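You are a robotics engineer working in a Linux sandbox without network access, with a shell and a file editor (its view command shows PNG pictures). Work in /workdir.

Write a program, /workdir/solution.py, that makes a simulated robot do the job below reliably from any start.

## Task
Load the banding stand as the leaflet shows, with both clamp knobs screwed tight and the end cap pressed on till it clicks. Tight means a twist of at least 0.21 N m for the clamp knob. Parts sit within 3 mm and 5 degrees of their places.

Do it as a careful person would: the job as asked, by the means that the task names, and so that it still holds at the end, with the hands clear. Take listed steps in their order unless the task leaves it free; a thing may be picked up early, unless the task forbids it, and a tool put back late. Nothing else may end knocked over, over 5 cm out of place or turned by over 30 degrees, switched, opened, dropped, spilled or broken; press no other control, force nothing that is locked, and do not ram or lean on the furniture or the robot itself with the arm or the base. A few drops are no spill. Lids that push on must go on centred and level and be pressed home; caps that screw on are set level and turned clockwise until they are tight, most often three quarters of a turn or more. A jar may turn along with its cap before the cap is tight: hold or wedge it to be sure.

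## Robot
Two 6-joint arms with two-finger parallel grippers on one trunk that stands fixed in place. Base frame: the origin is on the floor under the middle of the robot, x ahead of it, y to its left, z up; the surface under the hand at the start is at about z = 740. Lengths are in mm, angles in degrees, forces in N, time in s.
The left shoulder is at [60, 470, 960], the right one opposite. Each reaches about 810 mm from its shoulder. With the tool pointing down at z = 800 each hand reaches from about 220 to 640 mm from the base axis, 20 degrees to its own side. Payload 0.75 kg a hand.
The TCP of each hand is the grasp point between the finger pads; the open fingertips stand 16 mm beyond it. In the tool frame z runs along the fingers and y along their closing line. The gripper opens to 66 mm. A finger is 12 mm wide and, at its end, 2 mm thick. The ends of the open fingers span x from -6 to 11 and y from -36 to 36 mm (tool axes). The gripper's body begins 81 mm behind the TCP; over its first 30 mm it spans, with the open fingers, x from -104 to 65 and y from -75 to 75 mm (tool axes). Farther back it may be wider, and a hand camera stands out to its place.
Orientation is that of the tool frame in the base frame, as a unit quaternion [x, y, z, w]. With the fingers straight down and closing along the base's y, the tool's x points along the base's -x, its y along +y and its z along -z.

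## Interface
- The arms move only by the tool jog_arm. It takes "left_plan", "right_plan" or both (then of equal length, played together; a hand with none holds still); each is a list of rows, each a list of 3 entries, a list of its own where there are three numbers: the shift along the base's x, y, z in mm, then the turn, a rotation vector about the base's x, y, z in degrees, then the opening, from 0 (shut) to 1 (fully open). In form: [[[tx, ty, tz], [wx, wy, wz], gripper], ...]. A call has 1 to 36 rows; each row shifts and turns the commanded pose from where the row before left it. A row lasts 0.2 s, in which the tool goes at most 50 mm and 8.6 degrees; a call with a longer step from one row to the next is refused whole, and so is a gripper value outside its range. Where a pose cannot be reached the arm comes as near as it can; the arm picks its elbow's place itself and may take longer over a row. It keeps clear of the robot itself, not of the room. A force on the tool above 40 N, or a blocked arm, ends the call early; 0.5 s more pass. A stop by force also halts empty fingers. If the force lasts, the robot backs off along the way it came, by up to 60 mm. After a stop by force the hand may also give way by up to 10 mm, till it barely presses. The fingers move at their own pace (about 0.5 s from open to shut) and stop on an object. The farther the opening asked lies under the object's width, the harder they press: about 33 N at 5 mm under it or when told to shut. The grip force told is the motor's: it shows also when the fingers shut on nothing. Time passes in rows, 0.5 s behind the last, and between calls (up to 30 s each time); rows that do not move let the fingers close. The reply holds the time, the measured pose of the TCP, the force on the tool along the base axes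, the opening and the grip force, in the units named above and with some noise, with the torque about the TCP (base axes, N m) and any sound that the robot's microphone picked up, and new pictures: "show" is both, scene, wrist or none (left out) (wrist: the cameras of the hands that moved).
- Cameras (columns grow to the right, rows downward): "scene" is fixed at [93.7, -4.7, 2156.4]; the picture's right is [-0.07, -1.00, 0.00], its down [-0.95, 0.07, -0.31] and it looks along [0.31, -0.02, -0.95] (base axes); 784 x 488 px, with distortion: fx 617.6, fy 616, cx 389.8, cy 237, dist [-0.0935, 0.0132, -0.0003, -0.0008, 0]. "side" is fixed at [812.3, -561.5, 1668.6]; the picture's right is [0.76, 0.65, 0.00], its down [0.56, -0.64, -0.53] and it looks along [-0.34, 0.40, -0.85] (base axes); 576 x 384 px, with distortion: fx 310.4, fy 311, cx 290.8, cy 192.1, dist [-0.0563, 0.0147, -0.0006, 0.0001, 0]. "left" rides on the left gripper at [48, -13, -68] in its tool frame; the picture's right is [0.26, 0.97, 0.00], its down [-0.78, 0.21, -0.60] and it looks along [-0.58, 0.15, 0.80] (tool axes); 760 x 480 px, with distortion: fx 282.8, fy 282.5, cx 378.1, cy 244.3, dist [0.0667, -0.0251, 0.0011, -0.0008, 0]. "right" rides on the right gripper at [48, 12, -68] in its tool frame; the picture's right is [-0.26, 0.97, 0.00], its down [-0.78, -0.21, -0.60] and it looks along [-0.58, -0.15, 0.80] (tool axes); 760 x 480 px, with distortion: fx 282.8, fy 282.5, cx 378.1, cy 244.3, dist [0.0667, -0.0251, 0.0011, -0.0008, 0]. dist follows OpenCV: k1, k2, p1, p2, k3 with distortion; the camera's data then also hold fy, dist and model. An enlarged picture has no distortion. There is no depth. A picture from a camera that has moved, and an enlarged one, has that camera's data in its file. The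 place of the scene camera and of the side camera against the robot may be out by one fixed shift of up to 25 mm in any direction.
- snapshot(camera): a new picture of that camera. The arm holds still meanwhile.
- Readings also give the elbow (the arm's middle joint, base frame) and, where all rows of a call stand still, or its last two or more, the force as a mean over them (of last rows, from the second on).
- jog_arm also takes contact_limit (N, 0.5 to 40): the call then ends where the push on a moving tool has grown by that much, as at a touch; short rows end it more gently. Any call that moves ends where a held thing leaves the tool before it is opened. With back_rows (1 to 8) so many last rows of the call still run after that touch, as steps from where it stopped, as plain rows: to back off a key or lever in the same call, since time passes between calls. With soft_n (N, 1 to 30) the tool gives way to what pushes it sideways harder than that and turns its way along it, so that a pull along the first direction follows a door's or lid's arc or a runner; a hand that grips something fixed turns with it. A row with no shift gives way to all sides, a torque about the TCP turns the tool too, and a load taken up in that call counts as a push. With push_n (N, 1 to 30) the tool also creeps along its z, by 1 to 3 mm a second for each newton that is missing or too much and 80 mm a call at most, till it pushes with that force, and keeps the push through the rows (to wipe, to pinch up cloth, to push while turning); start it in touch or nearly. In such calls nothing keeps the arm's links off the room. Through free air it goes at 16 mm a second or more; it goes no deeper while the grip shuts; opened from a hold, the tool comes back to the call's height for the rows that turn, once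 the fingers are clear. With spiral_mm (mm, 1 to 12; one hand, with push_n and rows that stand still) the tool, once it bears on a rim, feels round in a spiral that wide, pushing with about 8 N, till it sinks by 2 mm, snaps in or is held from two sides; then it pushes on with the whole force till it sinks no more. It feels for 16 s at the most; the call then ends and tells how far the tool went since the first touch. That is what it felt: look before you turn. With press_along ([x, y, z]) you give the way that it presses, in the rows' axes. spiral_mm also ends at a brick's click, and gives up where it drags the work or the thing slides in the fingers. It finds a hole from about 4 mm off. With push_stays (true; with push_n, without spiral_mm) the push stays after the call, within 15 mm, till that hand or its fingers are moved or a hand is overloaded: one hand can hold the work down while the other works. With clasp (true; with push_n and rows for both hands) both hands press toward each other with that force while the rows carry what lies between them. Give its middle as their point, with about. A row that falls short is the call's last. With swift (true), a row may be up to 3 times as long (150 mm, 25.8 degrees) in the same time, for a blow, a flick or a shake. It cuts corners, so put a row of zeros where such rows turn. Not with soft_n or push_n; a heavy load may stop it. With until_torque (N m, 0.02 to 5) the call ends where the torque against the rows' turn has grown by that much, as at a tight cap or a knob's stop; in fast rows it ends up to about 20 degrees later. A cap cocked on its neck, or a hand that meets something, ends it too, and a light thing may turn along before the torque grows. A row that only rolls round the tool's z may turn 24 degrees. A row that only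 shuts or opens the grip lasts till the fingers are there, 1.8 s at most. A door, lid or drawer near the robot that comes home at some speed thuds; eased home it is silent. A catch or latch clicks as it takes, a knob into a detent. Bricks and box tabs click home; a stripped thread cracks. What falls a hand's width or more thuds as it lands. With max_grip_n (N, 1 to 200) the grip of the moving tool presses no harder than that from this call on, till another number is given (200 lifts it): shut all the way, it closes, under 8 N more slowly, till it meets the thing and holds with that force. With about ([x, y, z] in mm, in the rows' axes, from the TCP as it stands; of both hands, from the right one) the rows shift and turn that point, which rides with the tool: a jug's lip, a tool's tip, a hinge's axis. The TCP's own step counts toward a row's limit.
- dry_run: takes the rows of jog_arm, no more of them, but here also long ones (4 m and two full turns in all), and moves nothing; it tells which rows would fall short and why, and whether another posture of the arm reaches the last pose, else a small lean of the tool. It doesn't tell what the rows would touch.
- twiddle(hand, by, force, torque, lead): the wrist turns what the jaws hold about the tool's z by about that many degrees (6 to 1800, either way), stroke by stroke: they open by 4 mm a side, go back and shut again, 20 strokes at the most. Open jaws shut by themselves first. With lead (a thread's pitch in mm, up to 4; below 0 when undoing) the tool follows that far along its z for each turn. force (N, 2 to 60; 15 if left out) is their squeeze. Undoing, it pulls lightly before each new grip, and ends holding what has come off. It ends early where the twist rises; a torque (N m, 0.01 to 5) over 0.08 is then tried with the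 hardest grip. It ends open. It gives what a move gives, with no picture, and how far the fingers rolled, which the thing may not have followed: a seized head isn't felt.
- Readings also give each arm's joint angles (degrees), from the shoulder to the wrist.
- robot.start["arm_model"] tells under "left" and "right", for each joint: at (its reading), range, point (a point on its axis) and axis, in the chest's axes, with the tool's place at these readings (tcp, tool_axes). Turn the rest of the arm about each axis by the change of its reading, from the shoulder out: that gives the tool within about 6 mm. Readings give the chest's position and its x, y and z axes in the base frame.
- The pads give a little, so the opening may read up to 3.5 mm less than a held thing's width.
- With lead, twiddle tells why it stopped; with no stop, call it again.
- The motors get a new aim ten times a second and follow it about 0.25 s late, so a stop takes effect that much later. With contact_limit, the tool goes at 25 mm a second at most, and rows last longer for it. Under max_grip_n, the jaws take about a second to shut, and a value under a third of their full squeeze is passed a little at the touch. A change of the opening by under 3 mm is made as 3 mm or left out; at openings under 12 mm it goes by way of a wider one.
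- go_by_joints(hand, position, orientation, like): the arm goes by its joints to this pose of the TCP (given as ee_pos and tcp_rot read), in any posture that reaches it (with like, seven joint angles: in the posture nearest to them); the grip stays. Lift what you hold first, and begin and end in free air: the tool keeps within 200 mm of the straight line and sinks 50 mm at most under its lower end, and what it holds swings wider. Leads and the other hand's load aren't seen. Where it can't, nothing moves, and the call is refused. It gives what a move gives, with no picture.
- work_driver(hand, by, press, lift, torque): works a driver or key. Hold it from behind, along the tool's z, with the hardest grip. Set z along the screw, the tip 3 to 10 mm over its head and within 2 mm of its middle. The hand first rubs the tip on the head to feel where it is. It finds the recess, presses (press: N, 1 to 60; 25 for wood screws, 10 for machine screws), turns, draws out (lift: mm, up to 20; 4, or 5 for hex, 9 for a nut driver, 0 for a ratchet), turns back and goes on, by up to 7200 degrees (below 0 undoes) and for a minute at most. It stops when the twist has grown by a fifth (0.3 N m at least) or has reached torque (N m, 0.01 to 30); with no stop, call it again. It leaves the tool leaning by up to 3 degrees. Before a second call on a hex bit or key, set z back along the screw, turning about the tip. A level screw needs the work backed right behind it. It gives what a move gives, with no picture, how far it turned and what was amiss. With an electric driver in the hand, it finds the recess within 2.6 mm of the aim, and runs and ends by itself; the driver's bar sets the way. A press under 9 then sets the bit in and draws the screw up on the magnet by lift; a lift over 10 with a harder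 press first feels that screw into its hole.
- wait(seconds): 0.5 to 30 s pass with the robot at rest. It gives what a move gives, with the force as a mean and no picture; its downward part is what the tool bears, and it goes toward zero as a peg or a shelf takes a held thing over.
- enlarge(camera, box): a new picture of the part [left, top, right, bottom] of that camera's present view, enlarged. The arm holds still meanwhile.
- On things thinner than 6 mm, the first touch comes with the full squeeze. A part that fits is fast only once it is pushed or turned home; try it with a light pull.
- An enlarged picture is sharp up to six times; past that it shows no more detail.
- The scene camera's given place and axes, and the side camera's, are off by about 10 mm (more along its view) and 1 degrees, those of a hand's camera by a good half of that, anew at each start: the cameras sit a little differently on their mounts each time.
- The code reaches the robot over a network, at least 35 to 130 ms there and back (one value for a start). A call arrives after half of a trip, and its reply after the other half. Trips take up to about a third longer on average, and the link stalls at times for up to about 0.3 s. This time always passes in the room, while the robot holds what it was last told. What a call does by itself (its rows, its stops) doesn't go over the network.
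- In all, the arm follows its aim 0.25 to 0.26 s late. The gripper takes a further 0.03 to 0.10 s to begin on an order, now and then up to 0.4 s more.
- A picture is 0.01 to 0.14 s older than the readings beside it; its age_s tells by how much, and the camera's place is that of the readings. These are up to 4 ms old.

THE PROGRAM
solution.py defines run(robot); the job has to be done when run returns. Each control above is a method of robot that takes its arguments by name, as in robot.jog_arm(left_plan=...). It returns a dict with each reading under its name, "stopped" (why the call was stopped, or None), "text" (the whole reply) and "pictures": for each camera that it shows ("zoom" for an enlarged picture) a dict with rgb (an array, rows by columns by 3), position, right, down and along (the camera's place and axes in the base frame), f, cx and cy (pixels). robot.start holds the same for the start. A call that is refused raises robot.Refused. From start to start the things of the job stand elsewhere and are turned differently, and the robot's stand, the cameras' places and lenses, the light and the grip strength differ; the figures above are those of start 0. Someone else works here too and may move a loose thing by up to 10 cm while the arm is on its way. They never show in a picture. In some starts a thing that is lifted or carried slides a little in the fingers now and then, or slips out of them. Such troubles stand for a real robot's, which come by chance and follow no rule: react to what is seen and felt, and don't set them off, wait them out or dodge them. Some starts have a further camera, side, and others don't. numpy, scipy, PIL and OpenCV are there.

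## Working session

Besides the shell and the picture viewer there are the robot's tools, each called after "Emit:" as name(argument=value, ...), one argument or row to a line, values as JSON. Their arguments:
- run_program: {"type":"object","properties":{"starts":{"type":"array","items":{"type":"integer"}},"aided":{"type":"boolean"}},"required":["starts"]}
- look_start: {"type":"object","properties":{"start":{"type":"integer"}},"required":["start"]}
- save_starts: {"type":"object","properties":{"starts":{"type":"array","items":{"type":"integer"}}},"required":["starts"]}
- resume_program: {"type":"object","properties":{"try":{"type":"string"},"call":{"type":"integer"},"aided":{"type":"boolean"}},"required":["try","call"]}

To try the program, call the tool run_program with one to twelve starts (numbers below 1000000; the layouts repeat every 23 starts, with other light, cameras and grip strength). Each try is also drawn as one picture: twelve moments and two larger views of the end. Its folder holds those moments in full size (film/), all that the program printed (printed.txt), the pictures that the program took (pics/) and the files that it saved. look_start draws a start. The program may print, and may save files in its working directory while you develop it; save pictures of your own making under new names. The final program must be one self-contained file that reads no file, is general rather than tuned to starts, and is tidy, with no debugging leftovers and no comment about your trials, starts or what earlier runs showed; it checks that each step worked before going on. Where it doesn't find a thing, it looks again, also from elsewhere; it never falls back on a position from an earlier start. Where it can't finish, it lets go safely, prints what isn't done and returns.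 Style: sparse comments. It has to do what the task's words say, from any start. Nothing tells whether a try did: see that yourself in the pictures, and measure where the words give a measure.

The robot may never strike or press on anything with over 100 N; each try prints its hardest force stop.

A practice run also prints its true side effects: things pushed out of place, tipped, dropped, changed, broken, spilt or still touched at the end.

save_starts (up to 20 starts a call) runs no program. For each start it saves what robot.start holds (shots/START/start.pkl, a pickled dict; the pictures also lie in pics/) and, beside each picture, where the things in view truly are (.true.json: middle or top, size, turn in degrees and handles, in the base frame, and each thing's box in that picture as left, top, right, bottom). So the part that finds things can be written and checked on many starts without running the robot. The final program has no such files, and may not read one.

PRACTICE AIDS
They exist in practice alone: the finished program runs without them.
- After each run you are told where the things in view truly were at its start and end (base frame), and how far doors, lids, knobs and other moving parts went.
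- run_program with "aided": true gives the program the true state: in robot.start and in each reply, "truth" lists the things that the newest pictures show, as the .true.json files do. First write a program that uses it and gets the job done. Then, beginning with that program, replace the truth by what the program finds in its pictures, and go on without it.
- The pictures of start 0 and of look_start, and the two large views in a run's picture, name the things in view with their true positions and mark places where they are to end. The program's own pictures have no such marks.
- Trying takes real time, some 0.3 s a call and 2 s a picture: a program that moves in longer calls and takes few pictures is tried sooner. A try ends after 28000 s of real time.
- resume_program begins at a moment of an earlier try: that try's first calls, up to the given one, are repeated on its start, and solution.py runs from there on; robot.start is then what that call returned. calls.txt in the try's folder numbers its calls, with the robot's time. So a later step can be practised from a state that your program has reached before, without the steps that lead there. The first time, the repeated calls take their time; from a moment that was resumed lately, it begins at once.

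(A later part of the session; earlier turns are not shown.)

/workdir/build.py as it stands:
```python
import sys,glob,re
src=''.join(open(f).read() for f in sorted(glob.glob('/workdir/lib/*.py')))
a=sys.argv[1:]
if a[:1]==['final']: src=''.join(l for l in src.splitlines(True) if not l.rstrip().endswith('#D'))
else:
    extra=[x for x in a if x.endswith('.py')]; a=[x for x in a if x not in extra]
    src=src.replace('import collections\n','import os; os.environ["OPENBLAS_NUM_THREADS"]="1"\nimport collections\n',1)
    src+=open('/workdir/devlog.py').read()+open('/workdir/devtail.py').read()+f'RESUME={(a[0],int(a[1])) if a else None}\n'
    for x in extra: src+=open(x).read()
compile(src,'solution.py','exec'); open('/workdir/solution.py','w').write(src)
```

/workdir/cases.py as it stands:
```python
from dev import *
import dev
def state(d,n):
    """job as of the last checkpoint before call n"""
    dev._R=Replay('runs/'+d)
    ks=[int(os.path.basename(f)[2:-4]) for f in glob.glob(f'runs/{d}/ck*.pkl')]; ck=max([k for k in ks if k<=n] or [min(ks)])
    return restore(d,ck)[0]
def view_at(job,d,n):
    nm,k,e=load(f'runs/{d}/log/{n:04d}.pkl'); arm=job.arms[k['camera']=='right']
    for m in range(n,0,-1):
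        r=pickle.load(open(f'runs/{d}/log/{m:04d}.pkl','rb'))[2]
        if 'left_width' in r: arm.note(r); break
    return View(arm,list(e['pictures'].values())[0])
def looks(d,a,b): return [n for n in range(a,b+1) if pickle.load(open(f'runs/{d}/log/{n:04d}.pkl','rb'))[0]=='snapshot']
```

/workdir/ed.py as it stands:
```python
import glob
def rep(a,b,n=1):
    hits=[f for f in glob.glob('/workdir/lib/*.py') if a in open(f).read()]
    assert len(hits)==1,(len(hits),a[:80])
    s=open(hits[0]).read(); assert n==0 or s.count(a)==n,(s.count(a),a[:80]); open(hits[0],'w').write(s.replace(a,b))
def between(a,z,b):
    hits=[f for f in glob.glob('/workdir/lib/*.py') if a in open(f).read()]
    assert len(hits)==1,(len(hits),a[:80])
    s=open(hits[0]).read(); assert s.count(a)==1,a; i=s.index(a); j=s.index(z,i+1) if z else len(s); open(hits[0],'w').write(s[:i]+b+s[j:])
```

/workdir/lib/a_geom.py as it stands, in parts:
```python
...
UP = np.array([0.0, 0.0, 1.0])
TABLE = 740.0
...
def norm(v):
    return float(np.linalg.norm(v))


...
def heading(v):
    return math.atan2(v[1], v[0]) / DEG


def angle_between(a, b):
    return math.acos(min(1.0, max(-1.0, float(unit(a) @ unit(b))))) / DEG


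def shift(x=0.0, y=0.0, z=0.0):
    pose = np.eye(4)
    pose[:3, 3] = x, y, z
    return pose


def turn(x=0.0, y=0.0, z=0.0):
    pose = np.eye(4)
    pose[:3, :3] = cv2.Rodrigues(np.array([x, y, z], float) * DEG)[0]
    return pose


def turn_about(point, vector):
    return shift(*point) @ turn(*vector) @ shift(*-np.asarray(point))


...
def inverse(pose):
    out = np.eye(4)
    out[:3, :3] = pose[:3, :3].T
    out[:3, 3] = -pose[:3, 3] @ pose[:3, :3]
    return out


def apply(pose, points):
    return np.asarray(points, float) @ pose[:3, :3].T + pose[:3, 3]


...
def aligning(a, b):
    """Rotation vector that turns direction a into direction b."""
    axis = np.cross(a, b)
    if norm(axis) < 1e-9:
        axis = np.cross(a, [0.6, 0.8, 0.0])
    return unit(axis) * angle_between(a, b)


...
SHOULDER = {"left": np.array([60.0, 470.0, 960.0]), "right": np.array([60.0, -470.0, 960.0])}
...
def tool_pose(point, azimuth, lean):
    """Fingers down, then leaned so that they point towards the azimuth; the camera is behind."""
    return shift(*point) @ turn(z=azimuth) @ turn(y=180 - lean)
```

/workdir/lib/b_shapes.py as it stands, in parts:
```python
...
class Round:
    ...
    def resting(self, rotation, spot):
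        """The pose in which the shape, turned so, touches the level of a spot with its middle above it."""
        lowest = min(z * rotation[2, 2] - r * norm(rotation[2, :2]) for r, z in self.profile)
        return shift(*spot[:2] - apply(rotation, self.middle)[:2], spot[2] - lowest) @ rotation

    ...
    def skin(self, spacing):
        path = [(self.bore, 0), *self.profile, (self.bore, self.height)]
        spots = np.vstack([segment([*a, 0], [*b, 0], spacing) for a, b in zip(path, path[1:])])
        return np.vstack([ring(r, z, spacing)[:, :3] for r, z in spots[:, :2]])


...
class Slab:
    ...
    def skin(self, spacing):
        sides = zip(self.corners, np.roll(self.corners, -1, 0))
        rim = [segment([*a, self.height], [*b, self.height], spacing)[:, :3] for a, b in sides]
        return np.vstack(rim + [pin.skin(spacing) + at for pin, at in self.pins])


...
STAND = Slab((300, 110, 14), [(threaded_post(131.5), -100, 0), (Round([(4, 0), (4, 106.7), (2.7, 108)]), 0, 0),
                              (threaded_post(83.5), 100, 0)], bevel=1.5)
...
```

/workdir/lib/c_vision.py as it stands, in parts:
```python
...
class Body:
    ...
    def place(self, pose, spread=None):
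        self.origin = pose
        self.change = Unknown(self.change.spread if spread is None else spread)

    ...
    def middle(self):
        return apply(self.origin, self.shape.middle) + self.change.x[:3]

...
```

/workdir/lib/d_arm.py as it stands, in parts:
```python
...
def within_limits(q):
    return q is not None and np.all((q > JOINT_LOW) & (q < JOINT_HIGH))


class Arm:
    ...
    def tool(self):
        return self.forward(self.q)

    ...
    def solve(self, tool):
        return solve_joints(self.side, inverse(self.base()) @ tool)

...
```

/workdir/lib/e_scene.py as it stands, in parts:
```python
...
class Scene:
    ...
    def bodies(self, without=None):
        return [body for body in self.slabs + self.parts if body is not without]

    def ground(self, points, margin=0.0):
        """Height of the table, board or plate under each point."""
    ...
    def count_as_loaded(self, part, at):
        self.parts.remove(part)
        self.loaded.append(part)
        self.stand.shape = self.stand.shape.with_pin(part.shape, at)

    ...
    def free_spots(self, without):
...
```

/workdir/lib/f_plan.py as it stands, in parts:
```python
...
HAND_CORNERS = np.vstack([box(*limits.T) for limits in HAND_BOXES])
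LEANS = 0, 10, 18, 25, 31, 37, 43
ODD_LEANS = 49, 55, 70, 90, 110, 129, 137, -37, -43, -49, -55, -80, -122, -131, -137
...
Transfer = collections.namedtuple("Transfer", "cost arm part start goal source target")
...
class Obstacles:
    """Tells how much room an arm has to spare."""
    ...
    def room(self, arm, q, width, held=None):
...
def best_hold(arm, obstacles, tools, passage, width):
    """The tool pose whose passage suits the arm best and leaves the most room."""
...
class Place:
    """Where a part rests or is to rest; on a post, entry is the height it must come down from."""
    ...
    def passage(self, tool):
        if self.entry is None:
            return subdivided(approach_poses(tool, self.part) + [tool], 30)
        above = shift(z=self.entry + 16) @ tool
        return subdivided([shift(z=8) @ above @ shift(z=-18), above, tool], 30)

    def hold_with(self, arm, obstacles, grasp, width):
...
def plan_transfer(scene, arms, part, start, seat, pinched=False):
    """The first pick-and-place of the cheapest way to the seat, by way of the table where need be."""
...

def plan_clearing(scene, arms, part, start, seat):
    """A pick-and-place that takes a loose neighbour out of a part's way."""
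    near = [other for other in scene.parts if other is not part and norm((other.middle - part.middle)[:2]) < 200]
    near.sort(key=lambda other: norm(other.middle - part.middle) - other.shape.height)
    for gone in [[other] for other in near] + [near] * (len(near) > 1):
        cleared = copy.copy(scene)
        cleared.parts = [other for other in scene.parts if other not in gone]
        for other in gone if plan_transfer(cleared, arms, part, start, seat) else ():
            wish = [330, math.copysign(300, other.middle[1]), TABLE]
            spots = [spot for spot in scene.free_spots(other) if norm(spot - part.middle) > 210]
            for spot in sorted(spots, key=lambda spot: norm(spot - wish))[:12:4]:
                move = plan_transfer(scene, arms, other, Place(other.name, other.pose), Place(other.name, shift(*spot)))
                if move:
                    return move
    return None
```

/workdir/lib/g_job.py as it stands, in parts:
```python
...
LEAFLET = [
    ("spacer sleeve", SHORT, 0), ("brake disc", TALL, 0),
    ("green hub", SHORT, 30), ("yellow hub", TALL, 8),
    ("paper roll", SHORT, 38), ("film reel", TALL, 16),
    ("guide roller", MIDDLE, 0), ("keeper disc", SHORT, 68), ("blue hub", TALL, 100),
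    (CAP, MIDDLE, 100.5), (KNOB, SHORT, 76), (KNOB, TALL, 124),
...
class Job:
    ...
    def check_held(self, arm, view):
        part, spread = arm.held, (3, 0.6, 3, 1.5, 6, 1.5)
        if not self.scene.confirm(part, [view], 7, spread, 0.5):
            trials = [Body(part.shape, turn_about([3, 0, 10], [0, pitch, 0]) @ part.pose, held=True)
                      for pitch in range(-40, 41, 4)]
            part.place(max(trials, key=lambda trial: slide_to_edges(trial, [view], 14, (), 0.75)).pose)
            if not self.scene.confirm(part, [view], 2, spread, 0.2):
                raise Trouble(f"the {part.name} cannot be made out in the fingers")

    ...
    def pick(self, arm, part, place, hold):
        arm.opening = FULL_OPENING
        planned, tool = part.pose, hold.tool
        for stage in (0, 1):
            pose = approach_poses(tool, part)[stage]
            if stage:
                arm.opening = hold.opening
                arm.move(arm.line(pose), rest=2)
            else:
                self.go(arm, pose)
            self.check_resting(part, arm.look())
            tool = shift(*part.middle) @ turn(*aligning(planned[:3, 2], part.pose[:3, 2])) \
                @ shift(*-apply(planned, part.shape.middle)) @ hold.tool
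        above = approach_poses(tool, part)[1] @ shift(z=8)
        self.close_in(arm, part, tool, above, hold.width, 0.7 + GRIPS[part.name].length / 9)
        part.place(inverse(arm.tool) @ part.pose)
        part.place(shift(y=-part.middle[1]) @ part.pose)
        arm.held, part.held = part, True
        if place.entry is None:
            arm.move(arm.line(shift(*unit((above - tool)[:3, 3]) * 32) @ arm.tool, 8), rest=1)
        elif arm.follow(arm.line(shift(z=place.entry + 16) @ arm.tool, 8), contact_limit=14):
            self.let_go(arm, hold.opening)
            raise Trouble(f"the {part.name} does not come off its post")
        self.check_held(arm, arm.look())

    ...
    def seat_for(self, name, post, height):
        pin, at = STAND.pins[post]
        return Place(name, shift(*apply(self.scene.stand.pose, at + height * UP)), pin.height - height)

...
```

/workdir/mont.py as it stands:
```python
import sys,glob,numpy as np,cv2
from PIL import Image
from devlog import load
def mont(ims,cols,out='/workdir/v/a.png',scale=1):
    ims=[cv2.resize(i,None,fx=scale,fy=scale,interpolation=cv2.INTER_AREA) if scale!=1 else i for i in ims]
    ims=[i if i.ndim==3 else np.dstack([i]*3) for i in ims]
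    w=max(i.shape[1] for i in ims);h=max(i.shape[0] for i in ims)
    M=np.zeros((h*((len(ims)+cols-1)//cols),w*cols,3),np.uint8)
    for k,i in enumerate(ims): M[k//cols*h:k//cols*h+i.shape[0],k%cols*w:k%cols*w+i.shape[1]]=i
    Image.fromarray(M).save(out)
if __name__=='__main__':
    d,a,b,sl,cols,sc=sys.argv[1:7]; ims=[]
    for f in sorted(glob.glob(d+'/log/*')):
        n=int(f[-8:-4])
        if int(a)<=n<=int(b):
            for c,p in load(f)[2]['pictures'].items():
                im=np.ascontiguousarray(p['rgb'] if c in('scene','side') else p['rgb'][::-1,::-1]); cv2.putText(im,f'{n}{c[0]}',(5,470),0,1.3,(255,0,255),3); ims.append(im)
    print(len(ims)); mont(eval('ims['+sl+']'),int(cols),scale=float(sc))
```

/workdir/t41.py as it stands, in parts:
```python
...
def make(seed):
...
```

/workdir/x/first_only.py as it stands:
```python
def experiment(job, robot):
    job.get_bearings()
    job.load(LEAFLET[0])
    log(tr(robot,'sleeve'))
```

View /workdir/v/a.png

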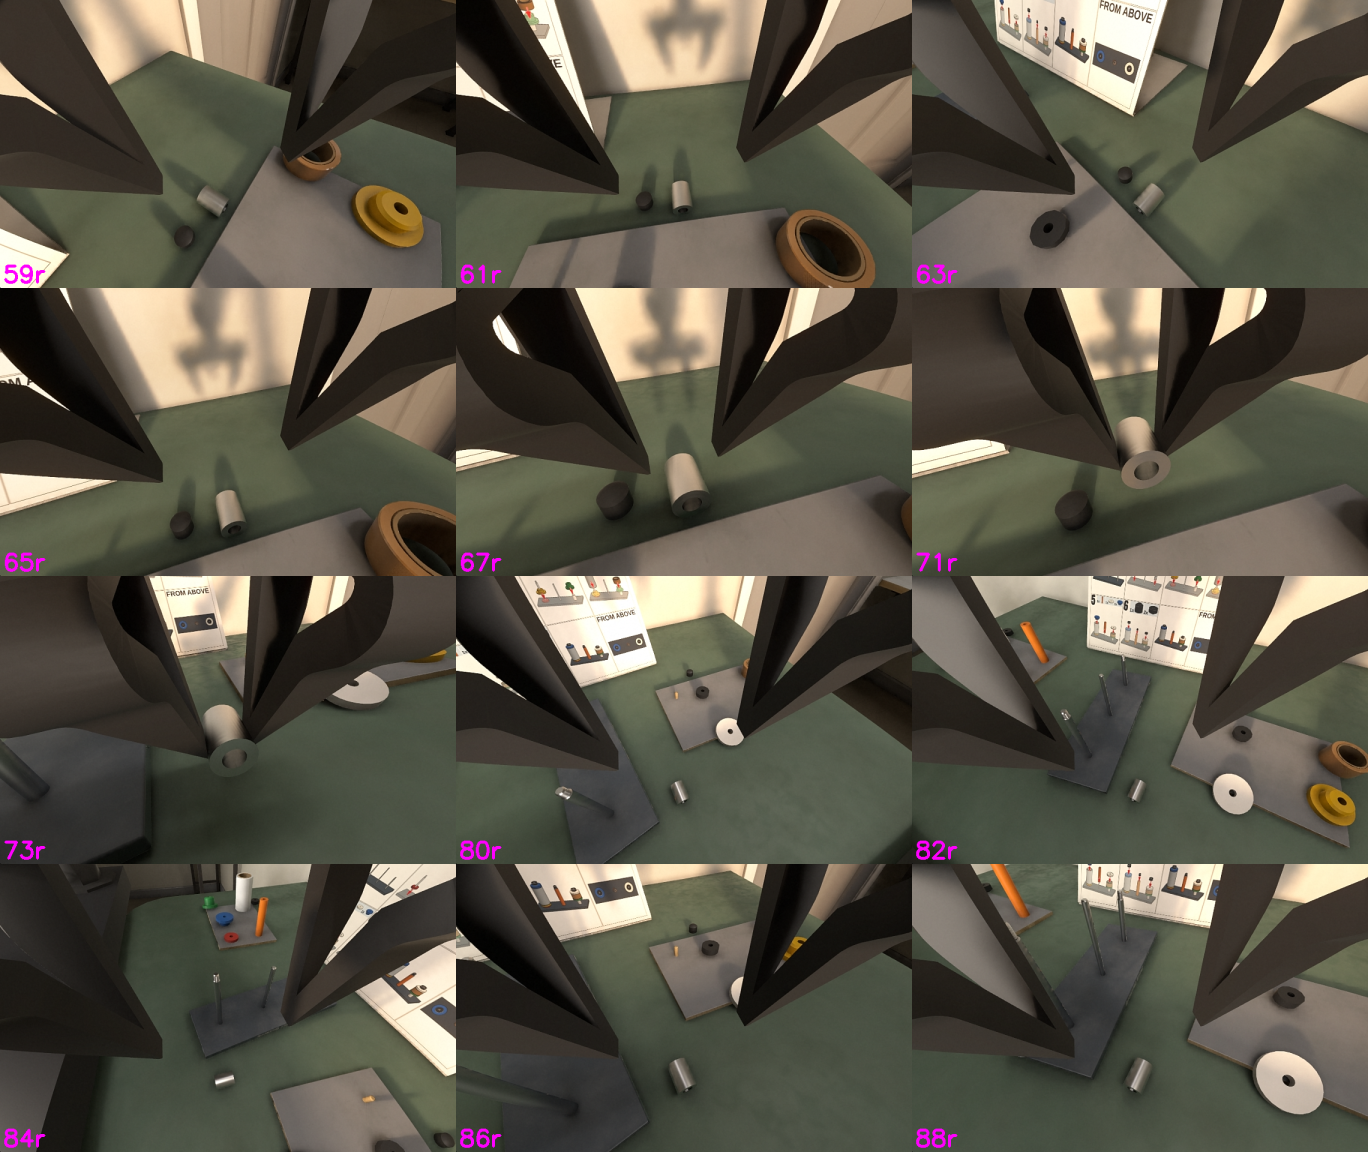

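```bash
cd /workdir && cat syn.py | head -30; for f in $(grep -l "slipped" runs/0[234]*/out.txt); do grep -B3 -A4 "TROUBLE.*slipped" $f | grep -E "STOP|LOOK_|width|viewpoint" | cut -c1-95 | tr '\n' '|'; echo; done | cut -c1-420
cat > t49.py <<'E'
# planner stress: dropped parts
from t41 import *
def drop(seed):
    job=make(seed); sc=job.scene; rg=np.random.default_rng(seed+9999)
    k=rg.choice(KS)
    for step in LEAFLET[:k]:
        sc.count_as_loaded(next(p for p in sc.parts if p.name==step[0]),STAND.pins[step[1]][1]+step[2]*UP)
    step=LEAFLET[k]; seat=job.seat_for(*step); part=min([p for p in sc.parts if p.name==step[0]],key=lambda p:norm(p.middle-seat.part.middle)); sh=part.shape
    O=np.vstack([apply(b.pose,b.shape.skin(3.0)) for b in sc.bodies(part)])
    def hits(pose):
        l=apply(inverse(pose),O); return (np.maximum(np.hypot(l[:,0],l[:,1])-sh.radius,np.abs(l[:,2]-sh.height/2)-sh.height/2)<-.3).any()
    while True:
        c=part.middle+(seat.part.middle-part.middle)*rg.uniform(0,1)*(rg.random()<.5)+rg.normal(0,30,3); c[2]=sc.ground(c)
        t=90 if sh.height>1.2*sh.radius and rg.random()<.8 else rg.choice([0,0,180*(not sh.reversible)])
        pose=sh.resting(turn(z=rg.uniform(0,360))@turn(y=t),c)
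        if not hits(pose): break
    if t==90:
        u=np.cross(UP,pose[:3,2])
        for _ in range(int(rg.uniform(0,130))):
            q=shift(*u)@pose; m=apply(q,sh.middle); q=shift(z=min(0,sc.ground(m,sh.radius)+sh.radius-m[2]))@q
            if hits(q) or m[0]>715: break
            pose=q
    part.place(pose); return job,part,seat
KS=[0,0,0,0,1,2,3,4,5,6,6,7,8,9,9,9,10,11]
def one(seed):
    job,part,seat=drop(seed); sc=job.scene
    for k in range(6):
        task=sc,job.arms,part,Place(part.name,part.pose),seat; mv=plan_transfer(*task) or plan_clearing(*task)
        if mv is None: return f'FAIL {part.name} k{k} {part.middle.round().tolist()} r{min(norm((part.middle-s)[:2]) for s in SHOULDER.values()):.0f} t{part.tilt:.0f} instand {apply(inverse(sc.stand.pose),part.middle).round().tolist()} ax {heading(sc.stand.pose[:3,:3].T@part.pose[:3,2]):.0f}'
        if mv.goal is seat: return f'ok {part.name} {k}'
        mv.part.place(mv.goal.part.pose)
        if 5<mv.part.tilt<85: mv.part.place(shift(*mv.part.middle[:2],TABLE))
    return 'LOOP '+part.name
if __name__=='__main__':
    for a in sys.argv[1:]:
        for seed in (range(*map(int,a.split(':'))) if ':' in a else [int(a)]): print(seed,one(seed),flush=True)
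E
(timeout 560 python t49.py 0:110 > /tmp/d1.txt 2>&1 &  timeout 560 python t49.py 110:220 > /tmp/d2.txt 2>&1; wait); cat /tmp/d1.txt /tmp/d2.txt | wc -l; grep -hv " ok " /tmp/d1.txt /tmp/d2.txt
```

```text
from cases import *
import dev; dev.log=lambda *a:None
def synth(stand,parts=(),boards=(),upto=0):
    job=state('022_start29',60); sc=job.scene=Scene()
    sc.stand=Body(STAND,shift(stand[0],stand[1],TABLE)@turn(z=stand[2]))
    sc.slabs=[Body(BOARDS[0],shift(x,y,TABLE)@turn(z=a)) for x,y,a in boards]+[sc.stand]
    sc.parts=[Body(SHAPES[n],shift(x,y,float(sc.ground([x,y,0]))),FLAT,n) for n,x,y in parts]
    sc.cluttered=np.zeros(table_grid(MAP_STEP,TABLE).shape[:2],np.float32)
    for n,post,h in LEAFLET[:upto]:
        p=Body(SHAPES[n],np.eye(4),FLAT,n); sc.parts.append(p); sc.count_as_loaded(p,STAND.pins[post][1]+h*UP)
    return job
if __name__=='__main__':
    job=synth((464,-149,-10),[('keeper disc',467,-323),('blue hub',518,202),(KNOB,607,192),(KNOB,439,-403),(CAP,588,-511)],[(563,197,-96),(493,-439,-96)],7)
    sc=job.scene; part=sc.parts[0]; ob=Obstacles(sc,part); seat=job.seat_for(*LEAFLET[7]); st=Place(part.name,part.pose)
    print('leaflet',ob.leaflet)
    for lean in LEANS+(49,55):
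        print(lean,round(Obstacles.hand_room(apply(inverse(grasp_pose(part.name, lean)), part.shape.skin(4.0)),65),1),[[(h:=p.hold(a,ob,lean)) and round(h.cost,1) for p in (st,seat)] for a in job.arms])
171 STOP stopped in row 15 (right hand): the held thing left the tool; the commanded pose is no|180 LOOK_FOR yellow hub 230 3 0.91 (array([ 377.8, -114.1,  752.2]), 0)|186 LOOK_FOR yellow hub 130 3 0.81 (array([ 377.4, -114. ,  752.4]), 0)|
63 width 19.5 22|64 STOP stopped in row 5 (right hand): the held thing left the tool; the commanded pose is now |73 LOOK_FOR spacer sleeve 230 3 0.73 (array([ 610.7, -363.8,  763. ]), 0)|79 LOOK_FOR spacer sleeve 130 3 0.71 (array([ 610.5, -363.6,  763.2]), 0)|
87 viewpoint [0. 0. 0.] 1.6|89 STOP dropped|97 LOOK_ON_POST 3 0.05 (array([32.4, 10.9, -1.3]), 1)|103 LOOK_FOR brake disc 230 3 0.9 (array([426.6, 101.8, 744.3]), 0)|109 LOOK_FOR brake disc 130 3 0.86 (array([426.7, 101.9, 744.5]), 0)|143 width 34.5 36.6|145 STOP dropped|154 LOOK_FOR green hub 230 3 0.84 (array([459.5, 404.7, 764.1]), 0)|160 LOOK_FOR green hub 130 3 0.81 (array([459.5, 404.9, 764.4]), 0)|202 width 34
119 width 35.3 36.6|121 STOP dropped|130 LOOK_FOR green hub 230 3 0.8 (array([521.3, 340.4, 763.1]), 12)|136 LOOK_FOR green hub 130 3 0.8 (array([521. , 340.5, 763.4]), 12)|142 width 34.4 36.6|145 STOP stopped in row 5 (left hand): the held thing left the tool; the commanded pose is now |154 LOOK_FOR green hub 230 3 0.8 (array([521.4, 345.8, 761.6]), 10)|160 LOOK_FOR green hub 130 3 0.8 (array([521. , 345.9, 763.1]),
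157 width 35.3 36.6|159 STOP dropped|168 LOOK_FOR green hub 230 3 0.75 (array([455. , 412.8, 761.9]), 12)|174 LOOK_FOR green hub 130 3 0.78 (array([454.8, 412.8, 762.2]), 12)|243 viewpoint [ 9.2  7.7 15. ] 1.46|245 STOP dropped|254 LOOK_FOR paper roll 230 3 0.18 (array([ 604.4, -356.9,  767.9]), 91)|
89 STOP dropped|98 LOOK_FOR brake disc 230 3 0.84 (array([549.6, 154. , 752. ]), 0)|104 LOOK_FOR brake disc 130 3 0.85 (array([549.2, 154.2, 752.4]), 0)|183 width 35.1 36.6|184 STOP stopped in row 5 (right hand): the held thing left the tool; the commanded pose is now|193 LOOK_FOR yellow hub 230 3 0.87 (array([ 455.6, -512.2,  760.3]), 0)|199 LOOK_FOR yellow hub 130 3 0.85 (array([ 455.3, -512.3,  761.8]), 0)|205 wid
115 STOP dropped|124 LOOK_FOR green hub 230 3 0.36 (array([437.3, 240.1, 762.1]), 16)|130 LOOK_FOR green hub 130 3 0.32 (array([437.2, 239.2, 767.4]), 23)|
66 viewpoint [0. 0. 0.] 1.6|68 STOP dropped|77 LOOK_ON_POST 3 0.22 (array([-5.3,  7.6, 12.6]), 0)|83 LOOK_FOR spacer sleeve 230 3 0.42 (array([ 519.1, -143.2,  750.9]), 88)|89 LOOK_FOR spacer sleeve 130 3 0.52 (array([ 519. , -143.2,  751.2]), 88)|161 viewpoint [-4.9 43.   0. ] 1.29|163 STOP dropped|173 LOOK_FOR green hub 230 3 0.87 (array([420.3,  17. , 756.6]), 0)|179 LOOK_FOR green hub 130 3 0.81 (array([420.4,  1
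284 viewpoint [-20.5  56.4   0. ] 1.14|285 STOP stopped in row 7 (right hand): the held thing left the tool; the commanded pose is now|293 LOOK_FOR yellow hub 230 3 0.86 (array([ 385.3, -227.4,  752.3]), 180)|299 LOOK_FOR yellow hub 130 3 0.79 (array([ 385.1, -227.1,  752.7]), 180)|
152 width 34.6 36.6|153 STOP stopped in row 5 (right hand): the held thing left the tool; the commanded pose is now|162 LOOK_FOR green hub 230 3 0.86 (array([335.1,  -2.1, 756.1]), 0)|168 LOOK_FOR green hub 130 3 0.82 (array([334.9,  -2.2, 756.3]), 0)|
65 viewpoint [0. 0. 0.] 1.6|66 STOP stopped in row 6 (right hand): the held thing left the tool; the commanded pose is now |75 LOOK_FOR spacer sleeve 230 3 0.74 (array([ 519.5, -231.3,  751.2]), 91)|81 LOOK_FOR spacer sleeve 130 3 0.86 (array([ 519.5, -231.2,  751.9]), 91)|329 width 55.4 58|332 STOP stopped in row 5 (left hand): the held thing left the tool; the commanded pose is now |341 LOOK_FOR blue hub 230 3 0.84
71 viewpoint [0. 0. 0.] 1.6|72 STOP stopped in row 6 (right hand): the held thing left the tool; the commanded pose is now |81 LOOK_FOR spacer sleeve 230 3 0.42 (array([ 535.6, -168.7,  769. ]), 0)|87 LOOK_FOR spacer sleeve 130 3 0.21 (array([ 534.2, -165.1,  769. ]), 0)|380 viewpoint [0. 0. 0.] 1.6|381 STOP stopped in row 4 (left hand): the held thing left the tool; the commanded pose is now |390 LOOK_FOR blue hub 2
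96 width 19.4 22|97 STOP stopped in row 5 (right hand): the held thing left the tool; the commanded pose is now |106 LOOK_FOR spacer sleeve 230 3 0.68 (array([ 355.8, -188.2,  751.1]), 90)|112 LOOK_FOR spacer sleeve 130 3 0.86 (array([ 355.6, -188.1,  751. ]), 89)|
220
0 FAIL spacer sleeve k0 [624.0, -114.0, 765.0] r667 t90 instand [148.0, -8.0, 25.0] ax -72
30 FAIL spacer sleeve k0 [648.0, -212.0, 765.0] r642 t90 instand [155.0, 6.0, 25.0] ax -60
39 FAIL guide roller k0 [626.0, 5.0, 751.0] r733 t90 instand [-125.0, -135.0, 11.0] ax 69
68 FAIL end cap k0 [577.0, -212.0, 763.0] r577 t90 instand [106.0, 19.0, 23.0] ax 165
92 FAIL spacer sleeve k0 [628.0, -328.0, 751.0] r585 t90 instand [117.0, -206.0, 11.0] ax 82
101 FAIL guide roller k0 [587.0, -15.0, 765.0] r696 t90 instand [-64.0, 30.0, 25.0] ax 161
103 FAIL clamp knob k0 [550.0, -83.0, 762.0] r624 t0 instand [-49.0, 23.0, 22.0] ax 0
111 FAIL end cap k0 [508.0, -230.0, 763.0] r508 t90 instand [2.0, 21.0, 23.0] ax 156
125 FAIL guide roller k0 [611.0, -87.0, 751.0] r672 t90 instand [-40.0, -105.0, 11.0] ax -69
127 FAIL guide roller k0 [564.0, -51.0, 765.0] r656 t90 instand [-6.0, 65.0, 25.0] ax -6
137 FAIL end cap k0 [660.0, -229.0, 749.0] r647 t90 instand [-135.0, 62.0, 9.0] ax 102
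148 FAIL end cap k0 [536.0, -35.0, 763.0] r645 t90 instand [14.0, 15.0, 23.0] ax 96
151 FAIL clamp knob k0 [554.0, -183.0, 762.0] r571 t0 instand [34.0, 34.0, 22.0] ax 0
179 FAIL guide roller k0 [704.0, 163.0, 759.0] r713 t90 instand [-183.0, -273.0, 19.0] ax 68
193 FAIL guide roller k0 [629.0, 91.0, 759.0] r684 t90 instand [-243.0, 90.0, 19.0] ax 175
201 FAIL end cap k0 [714.0, -213.0, 749.0] r703 t90 instand [119.0, 119.0, 9.0] ax 4
213 FAIL guide roller k0 [569.0, 10.0, 765.0] r686 t90 instand [-42.0, 20.0, 25.0] ax 61
214 FAIL guide roller k0 [623.0, 45.0, 751.0] r705 t90 instand [-187.0, 99.0, 11.0] ax 151
217 FAIL clamp knob k0 [574.0, -73.0, 762.0] r650 t0 instand [-37.0, 32.0, 22.0] ax 0
```

```bash
cd /workdir && cat > x/e104.py <<'E'
from ed import *
rep('''def plan_clearing(scene, arms, part, start, seat):''','''def squared(pose, shape):
    """A part's pose in the tool frame once the shutting fingers have turned and centred it."""
    axis = pose[:3, 2]
    pose = turn_about(PAD, aligning(axis, axis * ([0, 1, 0] if abs(axis[1]) > 0.8 else [1, 0, 1]))) @ pose
    return shift(y=-apply(pose, shape.middle)[1]) @ pose


def pinches(part):
    """Tool poses round a small part, across it or by its ends and more or less askew, with the widths they shut on."""
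    shape, axis = part.shape, part.pose[:3, 2]
    inset, depth = min(15, shape.height / 2), 0.6 * min(shape.radius, shape.height / 2)
    tools = [tool_pose(apply(part.pose, z * UP), azimuth, lean) @ turn(z=roll) @ shift(-PAD[0], 0, depth - 16)
             for z in {inset, shape.height / 2, shape.height - inset} for lean in (12, 26, 38, 47, 54)
             for azimuth in range(0, 360, 15) for roll in (0, 15, -15, 35, -35, 90, -90, 180, 165, -165, 145, -145)]
    tools = [tool for tool in tools if abs(tool[2, 1]) < 0.37]
    yield [tool for tool in tools if abs(tool[:3, 1] @ axis) < 0.65], 2 * shape.radius
    if shape.height < 40:
        yield [tool for tool in tools if abs(tool[:3, 1] @ axis) > 0.93], shape.height


def plan_fetching(scene, arms, part, start, seat):
    """A pick-and-place that brings a small part out into the open when no proper grasp reaches it."""
    shape, options = part.shape, []
    if shape.radius > 20 or start.entry is not None:
        return None
    everything, obstacles = Obstacles(scene, allowance=1.0), Obstacles(scene, part)
    for (tools, width), arm, extra in itertools.product(pinches(part), arms, (0, 14)):
        hold = best_hold(arm, everything, tools, start.passage, width + extra)
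        if hold:
            options.append((arm, hold._replace(width=width)))
    for arm, source in sorted(options, key=lambda option: option[1].cost):
        grasp = inverse(squared(inverse(source.tool) @ part.pose, shape))
        wish = [340, 0.55 * SHOULDER[arm.side][1], TABLE]
        spots = sorted(scene.free_spots(part), key=lambda spot: norm(spot - wish))[:12:4]
        for spot, yaw in itertools.product(spots, range(0, 360, 30)):
            goal = Place(part.name, shape.resting(turn(z=yaw) @ turn(y=90 * round(part.tilt / 90)), spot))
            target = goal.hold_with(arm, obstacles, grasp, source.width)
            if target and target.cost < 5:
                log("FETCH", arm.side, round(source.cost, 1), source.width, source.opening, round(angle_between(source.tool[:3, 2], -UP)), round(angle_between(source.tool[:3, 1], part.pose[:3, 2])), round(source.tool[2, 1], 2), goal.part.middle)  #D
                return Transfer(source.cost + target.cost, arm, part, start, goal, source, target)
    return None


def plan_clearing(scene, arms, part, start, seat):''')
rep('''LEANS = 0, 10,''','''PAD = np.array([3.0, 0.0, 10.0])
LEANS = 0, 10,''')
rep('''turn_about([3, 0, 10], [0, pitch, 0])''','''turn_about(PAD, [0, pitch, 0])''')
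rep('''        part.place(inverse(arm.tool) @ part.pose)
        part.place(shift(y=-part.middle[1]) @ part.pose)
''','''        part.place(squared(inverse(arm.tool) @ part.pose, part.shape))
''')
rep('''plan_transfer(*task) or plan_clearing(*task)''','''plan_transfer(*task) or plan_fetching(*task) or plan_clearing(*task)''')
E
PYTHONPATH=. python x/e104.py; sed -i 's/plan_transfer(\*task) or plan_clearing/plan_transfer(*task) or plan_fetching(*task) or plan_clearing/' t49.py t41.py; grep -n "def angle_between" -A4 lib/a_geom.py; grep -n "def resting" -A8 lib/b_shapes.py; grep -n "class Body" -A32 lib/*.py | cut -d- -f3-
time (python t49.py 0 30 39 68 92 101 103 111 125 127 > /tmp/d1b.txt 2>&1 &  python t49.py 137 148 151 179 193 201 213 214 217 > /tmp/d2b.txt 2>&1; wait); cat /tmp/d1b.txt /tmp/d2b.txt
```

```text
50:def angle_between(a, b):
51-    return math.acos(min(1.0, max(-1.0, float(unit(a) @ unit(b))))) / DEG
52-
53-
54-def shift(x=0.0, y=0.0, z=0.0):
59:    def resting(self, rotation, spot):
60-        """The pose in which the shape, turned so, touches the level of a spot with its middle above it."""
61-        lowest = min(z * rotation[2, 2] - r * norm(rotation[2, :2]) for r, z in self.profile)
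62-        return shift(*spot[:2] - apply(rotation, self.middle)[:2], spot[2] - lowest) @ rotation
63-
64-    @functools.cache
65-    def skin(self, spacing):
66-        path = [(self.bore, 0), *self.profile, (self.bore, self.height)]
67-        spots = np.vstack([segment([*a, 0], [*b, 0], spacing) for a, b in zip(path, path[1:])])
lib/c_vision.py:9:class Body:
    """A shape at an adjustable pose, given in the base frame or, while held, in the tool frame."""

    def __init__(self, shape, pose, spread=(30, 30, 0.1, 0.05, 0.05, 5), name="", held=False):
        self.shape, self.name, self.held, self.fast = shape, name, held, False
        self.place(pose, spread)

    def place(self, pose, spread=None):
        self.origin = pose
        self.change = Unknown(self.change.spread if spread is None else spread)

    def locate(self):
        x = self.change.x
        return shift(*x[:3]) @ turn_about(apply(self.origin, self.shape.middle), x[3:]) @ self.origin

    pose = property(locate)

    @property
    def middle(self):
        return apply(self.origin, self.shape.middle) + self.change.x[:3]

    @property
    def tilt(self):
        return angle_between(self.pose[:3, 2], UP)


def camera_pose(picture):
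    pose = shift(*picture["position"])
    u, _, v = np.linalg.svd(np.array([picture[k] for k in ("right", "down", "along")], float).T)
    pose[:3, :3] = u @ v
    return pose


0 ok spacer sleeve 3
30 FAIL spacer sleeve k0 [648.0, -212.0, 765.0] r642 t90 instand [155.0, 6.0, 25.0] ax -60
39 FAIL guide roller k0 [626.0, 5.0, 751.0] r733 t90 instand [-125.0, -135.0, 11.0] ax 69
68 FAIL end cap k0 [577.0, -212.0, 763.0] r577 t90 instand [106.0, 19.0, 23.0] ax 165
92 ok spacer sleeve 2
101 FAIL guide roller k0 [587.0, -15.0, 765.0] r696 t90 instand [-64.0, 30.0, 25.0] ax 161
103 FAIL clamp knob k0 [550.0, -83.0, 762.0] r624 t0 instand [-49.0, 23.0, 22.0] ax 0
111 ok end cap 3
125 FAIL guide roller k0 [611.0, -87.0, 751.0] r672 t90 instand [-40.0, -105.0, 11.0] ax -69
127 ok guide roller 2
137 FAIL end cap k0 [660.0, -229.0, 749.0] r647 t90 instand [-135.0, 62.0, 9.0] ax 102
148 ok end cap 1
151 FAIL clamp knob k0 [554.0, -183.0, 762.0] r571 t0 instand [34.0, 34.0, 22.0] ax 0
179 FAIL guide roller k0 [704.0, 163.0, 759.0] r713 t90 instand [-183.0, -273.0, 19.0] ax 68
193 ok guide roller 2
201 FAIL end cap k0 [714.0, -213.0, 749.0] r703 t90 instand [119.0, 119.0, 9.0] ax 4
213 FAIL guide roller k0 [569.0, 10.0, 765.0] r686 t90 instand [-42.0, 20.0, 25.0] ax 61
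214 FAIL guide roller k0 [623.0, 45.0, 751.0] r705 t90 instand [-187.0, 99.0, 11.0] ax 151
217 FAIL clamp knob k0 [574.0, -73.0, 762.0] r650 t0 instand [-37.0, 32.0, 22.0] ax 0
real	1m5.855s
user	1m39.857s
sys	0m0.100s
```

```bash
cd /workdir && cat > t50.py <<'E'
from t49 import *
for seed in map(int,sys.argv[1:]):
    job,part,seat=drop(seed); sc=job.scene; ev=Obstacles(sc,None,1.0); ob=Obstacles(sc,part,1.0); st=Place(part.name,part.pose); out=[]
    for tools,w in pinches(part):
        for arm in job.arms:
            T=[t for t in tools if within_limits(arm.solve(t))]
            P=[t for t in T if all(within_limits(arm.solve(p)) for p in st.passage(t))]
            r=lambda o,TT:round(max([o.room(arm,arm.solve(t),w+k) for t in TT for k in (7,14,21)],default=-99),1)
            rp=round(max([min(ev.room(arm,arm.solve(p),w+k) for p in st.passage(t)) for t in P for k in (7,14,21) if ev.room(arm,arm.solve(t),w+k)>-4],default=-99),1)
            if T: out.append(f'{arm.side[0]}{w:.0f} n{len(T)}/{len(P)} all {r(ev,P)} others {r(ob,P)} pass {rp}')
    print(seed,part.name,'leaflet',round(ev.leaflet),'|'.join(out),flush=True)
E
(python t50.py 30 39 68 101 103 125 > /tmp/d1b.txt 2>&1 &  python t50.py 137 151 179 201 213 214 217 > /tmp/d2b.txt 2>&1; wait); cat /tmp/d1b.txt /tmp/d2b.txt
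```

```text
30 spacer sleeve leaflet 721 r22 n55/55 all -1.7 others -1.0 pass -1.7|r30 n63/62 all -3.1 others -3.1 pass -3.1
39 guide roller leaflet 740 r22 n24/24 all -6.4 others -6.4 pass -99
68 end cap leaflet 725 r18 n240/228 all -4.9 others -4.9 pass -99|r15 n119/113 all -7.5 others -7.5 pass -99
101 guide roller leaflet 729 l22 n23/23 all -9.8 others -9.8 pass -99|r22 n145/142 all -4.0 others -4.0 pass -99
103 clamp knob leaflet 694 r31 n314/312 all -4.0 others -4.0 pass -99
125 guide roller leaflet 719 r22 n123/123 all -1.4 others -1.0 pass -3.2
137 end cap leaflet 705 r18 n44/44 all -10.2 others -10.2 pass -99|r15 n62/61 all -97.2 others -97.2 pass -99
151 clamp knob leaflet 695 r31 n544/527 all -1.1 others -1.1 pass -1.1
179 guide roller leaflet 749 
201 end cap leaflet 767 r18 n6/6 all -8.0 others -8.0 pass -99|r15 n26/23 all -4.0 others -4.0 pass -99
213 guide roller leaflet 722 l22 n231/230 all -4.4 others -4.4 pass -99|r22 n39/39 all -3.1 others -3.1 pass -3.1
214 guide roller leaflet 683 l22 n1/1 all -50.5 others -50.5 pass -99
217 clamp knob leaflet 719 r31 n216/216 all -4.0 others -4.0 pass -99
```

```bash
cd /workdir && sed -i 's/^KS=.*/KS=eval(os.environ.get("KS","[0,0,0,0,1,2,3,4,5,6,6,7,8,9,9,9,10,11]"))/' t49.py; export KS="[0,0,0,0,0,1,2,3,4]"; (timeout 560 python t49.py 1000:1150 > /tmp/d1.txt 2>&1 &  timeout 560 python t49.py 1150:1300 > /tmp/d2.txt 2>&1; wait); cat /tmp/d1.txt /tmp/d2.txt | awk '{print $2,$3,$4,$5}' | sort | uniq -c; grep -hv " ok " /tmp/d1.txt /tmp/d2.txt; python build.py 046_start2400 100 x/first_only.py
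```

```text
      4 FAIL brake disc k0
      1 FAIL green hub k0
      2 FAIL paper roll k0
      1 FAIL spacer sleeve k0
     24 ok brake disc 0
      7 ok brake disc 1
      1 ok brake disc 2
      9 ok green hub 0
     14 ok green hub 1
      3 ok green hub 2
      9 ok green hub 3
      1 ok green hub 4
     39 ok paper roll 0
     73 ok spacer sleeve 0
     57 ok spacer sleeve 1
     22 ok spacer sleeve 2
      1 ok spacer sleeve 3
     20 ok yellow hub 0
     11 ok yellow hub 1
      1 ok yellow hub 2
1031 FAIL paper roll k0 [682.0, -101.0, 755.0] r723 t0 instand [166.0, 111.0, 15.0] ax 0
1061 FAIL brake disc k0 [567.0, -141.0, 758.0] r605 t0 instand [-54.0, -17.0, 18.0] ax 0
1070 FAIL brake disc k0 [633.0, -111.0, 758.0] r677 t0 instand [-86.0, -43.0, 18.0] ax 0
1109 FAIL paper roll k0 [545.0, -122.0, 769.0] r597 t0 instand [38.0, 5.0, 29.0] ax 0
1157 FAIL spacer sleeve k0 [683.0, -31.0, 751.0] r762 t90 instand [94.0, 126.0, 11.0] ax 66
1159 FAIL brake disc k0 [541.0, 31.0, 744.0] r651 t0 instand [-155.0, -8.0, 4.0] ax 0
1269 FAIL green hub k0 [623.0, -1.0, 756.0] r733 t0 instand [133.0, 178.0, 16.0] ax 0
1291 FAIL brake disc k0 [570.0, -96.0, 744.0] r632 t0 instand [-85.0, -56.0, 4.0] ax 0
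```

Emit:
resume_program(
  try="046_start2400",
  call=100,
  aided=true,
)

```text
start 2400: the program ran to its end; ended at 357 s after 98 calls; force stops 0; side effects: none; picture: runs/047_start2400/film.png
truly, at the start (base frame, mm): stand base middle [482.0, -96.0, 813.0], turned 9.0 degrees; brake disc middle [485.0, 180.0, 752.0], turned -91.0 degrees; yellow hub middle [477.0, -491.0, 760.0], turned -177.0 degrees; bundling film reel middle [577.0, 359.0, 798.0], turned -91.0 degrees; blue hub middle [486.0, 270.0, 760.0], turned -91.0 degrees; guide roller middle [575.0, 179.0, 798.0], turned -91.0 degrees; spacer sleeve middle [634.0, -409.0, 750.0], turned 89.0 degrees; green hub middle [462.0, 409.0, 762.0], turned -146.0 degrees; paper band roll middle [562.0, -514.0, 763.0], turned -22.0 degrees; keeper disc middle [429.0, -356.0, 752.0], turned -36.0 degrees; clamp knob middle [640.0, 399.0, 747.0], turned 101.0 degrees; clamp knob middle [548.0, -357.0, 755.0], turned -22.0 degrees; end cap middle [639.0, -367.0, 747.0], turned -56.0 degrees; hub board middle [519.0, -385.0, 753.0], turned -91.0 degrees
truly, at the end (base frame, mm): stand base middle [482.0, -96.0, 813.0], turned 9.0 degrees; brake disc middle [485.0, 180.0, 752.0], turned -91.0 degrees; yellow hub middle [477.0, -491.0, 760.0], turned -177.0 degrees; bundling film reel middle [577.0, 359.0, 798.0], turned -91.0 degrees; blue hub middle [486.0, 270.0, 760.0], turned -91.0 degrees; guide roller middle [575.0, 179.0, 798.0], turned -91.0 degrees; spacer sleeve middle [581.0, -80.0, 769.0], turned -33.0 degrees; green hub middle [462.0, 409.0, 762.0], turned -146.0 degrees; paper band roll middle [562.0, -514.0, 763.0], turned -22.0 degrees; keeper disc middle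 [429.0, -356.0, 752.0], turned -36.0 degrees; clamp knob middle [640.0, 399.0, 747.0], turned 101.0 degrees; clamp knob middle [548.0, -357.0, 755.0], turned -22.0 degrees; end cap middle [639.0, -367.0, 747.0], turned -56.0 degrees; leaflet middle [803.0, -83.0, 873.0], turned -85.0 degrees; hub board middle [519.0, -385.0, 753.0], turned -91.0 degrees; hub board middle [531.0, 269.0, 753.0], turned -91.0 degrees
Trying again: the spacer sleeve slipped out of the fingers.
```

```bash
cd /workdir && cp old/final_042.py solution.py; cut -c1-180 runs/047_start2400/out.txt | grep -v -E "home|lower|entry"; python mont.py runs/047_start2400 113 130 ":6" 3 0.6
```

```text
100 ==== CHECKPOINT spacer sleeve t 194.5 cpu 0
106 LOOK_FOR spacer sleeve 230 3 0.74 (array([ 355.8, -188.2,  751.2]), 89)
112 LOOK_FOR spacer sleeve 130 3 0.84 (array([ 355.5, -187.9,  750.9]), 89)
112 FETCH right 0.9 30.0 44.0 12 160 0.0 [ 326. -252.  751.]
114 confirm spacer sleeve 0.97 [ 0.3 -0.1  0.2] 0.3 [100, 96]
116 confirm spacer sleeve 1.05 [-0.7  0.  -0.2] 0.5 [100, 96]
117 close_in [-0.1 -0.3 -0.3] [1.1 0.4 2.2]
118 width 29.5 30.0
119 STOP stopped in row 5 (right hand): the held thing left the tool; the commanded pose is now the measured 
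119 TROUBLE the spacer sleeve slipped out of the fingers
122 ==== CHECKPOINT spacer sleeve t 229.9 cpu 7
128 LOOK_FOR spacer sleeve 230 3 0.44 (array([ 355. , -188.5,  750.9]), 89)
134 LOOK_FOR spacer sleeve 130 3 0.6 (array([ 354.7, -189. ,  750.7]), 89)
134 FETCH right 0.7 30.0 44.0 12 179 0.0 [ 326. -252.  751.]
136 confirm spacer sleeve 0.95 [-0.1  0.   0.1] 0.6 [100, 96]
138 confirm spacer sleeve 1.03 [-0.4 -0.3 -0.2] 0.3 [100, 96]
139 close_in [0.1 0.5 0.8] [2.  0.  2.9]
140 width 29.5 30.0
142 confirm spacer sleeve 1.03 [-0.7  0.   0.1] 0.6 [100, 96]
144 confirm spacer sleeve 0.79 [-0.1 -0.   0.3] 0.3 [100, 97]
149 ==== CHECKPOINT spacer sleeve t 277.9 cpu 21
155 LOOK_FOR spacer sleeve 230 3 0.52 (array([ 326.7, -251.9,  751.3]), 90)
161 LOOK_FOR spacer sleeve 130 3 0.84 (array([ 326.4, -254.2,  750.8]), 89)
161 plan spacer sleeve right 11.8 [294.  68. 755.] tilt 89 (2.2, 40, [28, 45, 92, 18, 79, 19]) (4.0, 49, [59, 46, 94, 101, 23, -124])
163 confirm spacer sleeve 0.76 [-0.2 -0.4 -0.5] 1.5 [100, 98]
165 confirm spacer sleeve 0.72 [ 0.1  0.4 -0.1] 0.3 [100, 96]
166 close_in [-0.6 -0.4  0.3] [-3.2 -2.   1.6]
167 width 19.4 22
169 confirm spacer sleeve 0.95 [-0.4 -0.1  0.8] 1.8 [100, 94]
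171 confirm spacer sleeve 0.83 [-0.   0.1 -0. ] 0.5 [100, 100]
176 ==== CHECKPOINT spacer sleeve t 329.9 cpu 30
176 plan spacer sleeve right 3.5 direct tilt 0 (0.5, 31, [62, 47, 81, 31, 28, -53]) (1.0, 31, [30, 60, 50, 30, 53, -65])
178 confirm spacer sleeve 0.89 [-0.3  0.6  0.2] 0.1 [100, 96]
180 confirm spacer sleeve 0.89 [-0.3 -0.1  0.2] 0.0 [100, 96]
181 close_in [-0.3  1.4 -0.1] [-1.7 -3.6  1.6]
182 width 19.3 22
184 confirm spacer sleeve 0.98 [-0.2  0.1 -0.6] 0.1 [100, 96]
184 viewpoint [0. 0. 0.] 1.6
186 confirm spacer sleeve 1.04 [-0.  0. -0.] 0.1 [100, 96]
186 confirm  0.64 [-0.1  1.1  0. ] 0.0 [100, 98]
187 confirm tip 0.66 [0.1 0.2 0. ] 0.0 [100, 96]
189 entered [-1.6  0.5 -4.7] [1.5 0.2 0.9]
197 confirm  0.57 [ 0.1 -0.1  0.2] 0.0 [100, 95]
197 confirm spacer sleeve 0.91 [ 0.2 -0.9  0. ] 0.2 [100, 96, 93, 93]
197 ==== CHECKPOINT spacer sleeve t None cpu 32
197 seated [-0.1 -0.8  0.4] 0.2
198 [('spacer ', [581.0, -80.0, 769.0], 0, -33.0)]
198 END t None cpu 32
6
```

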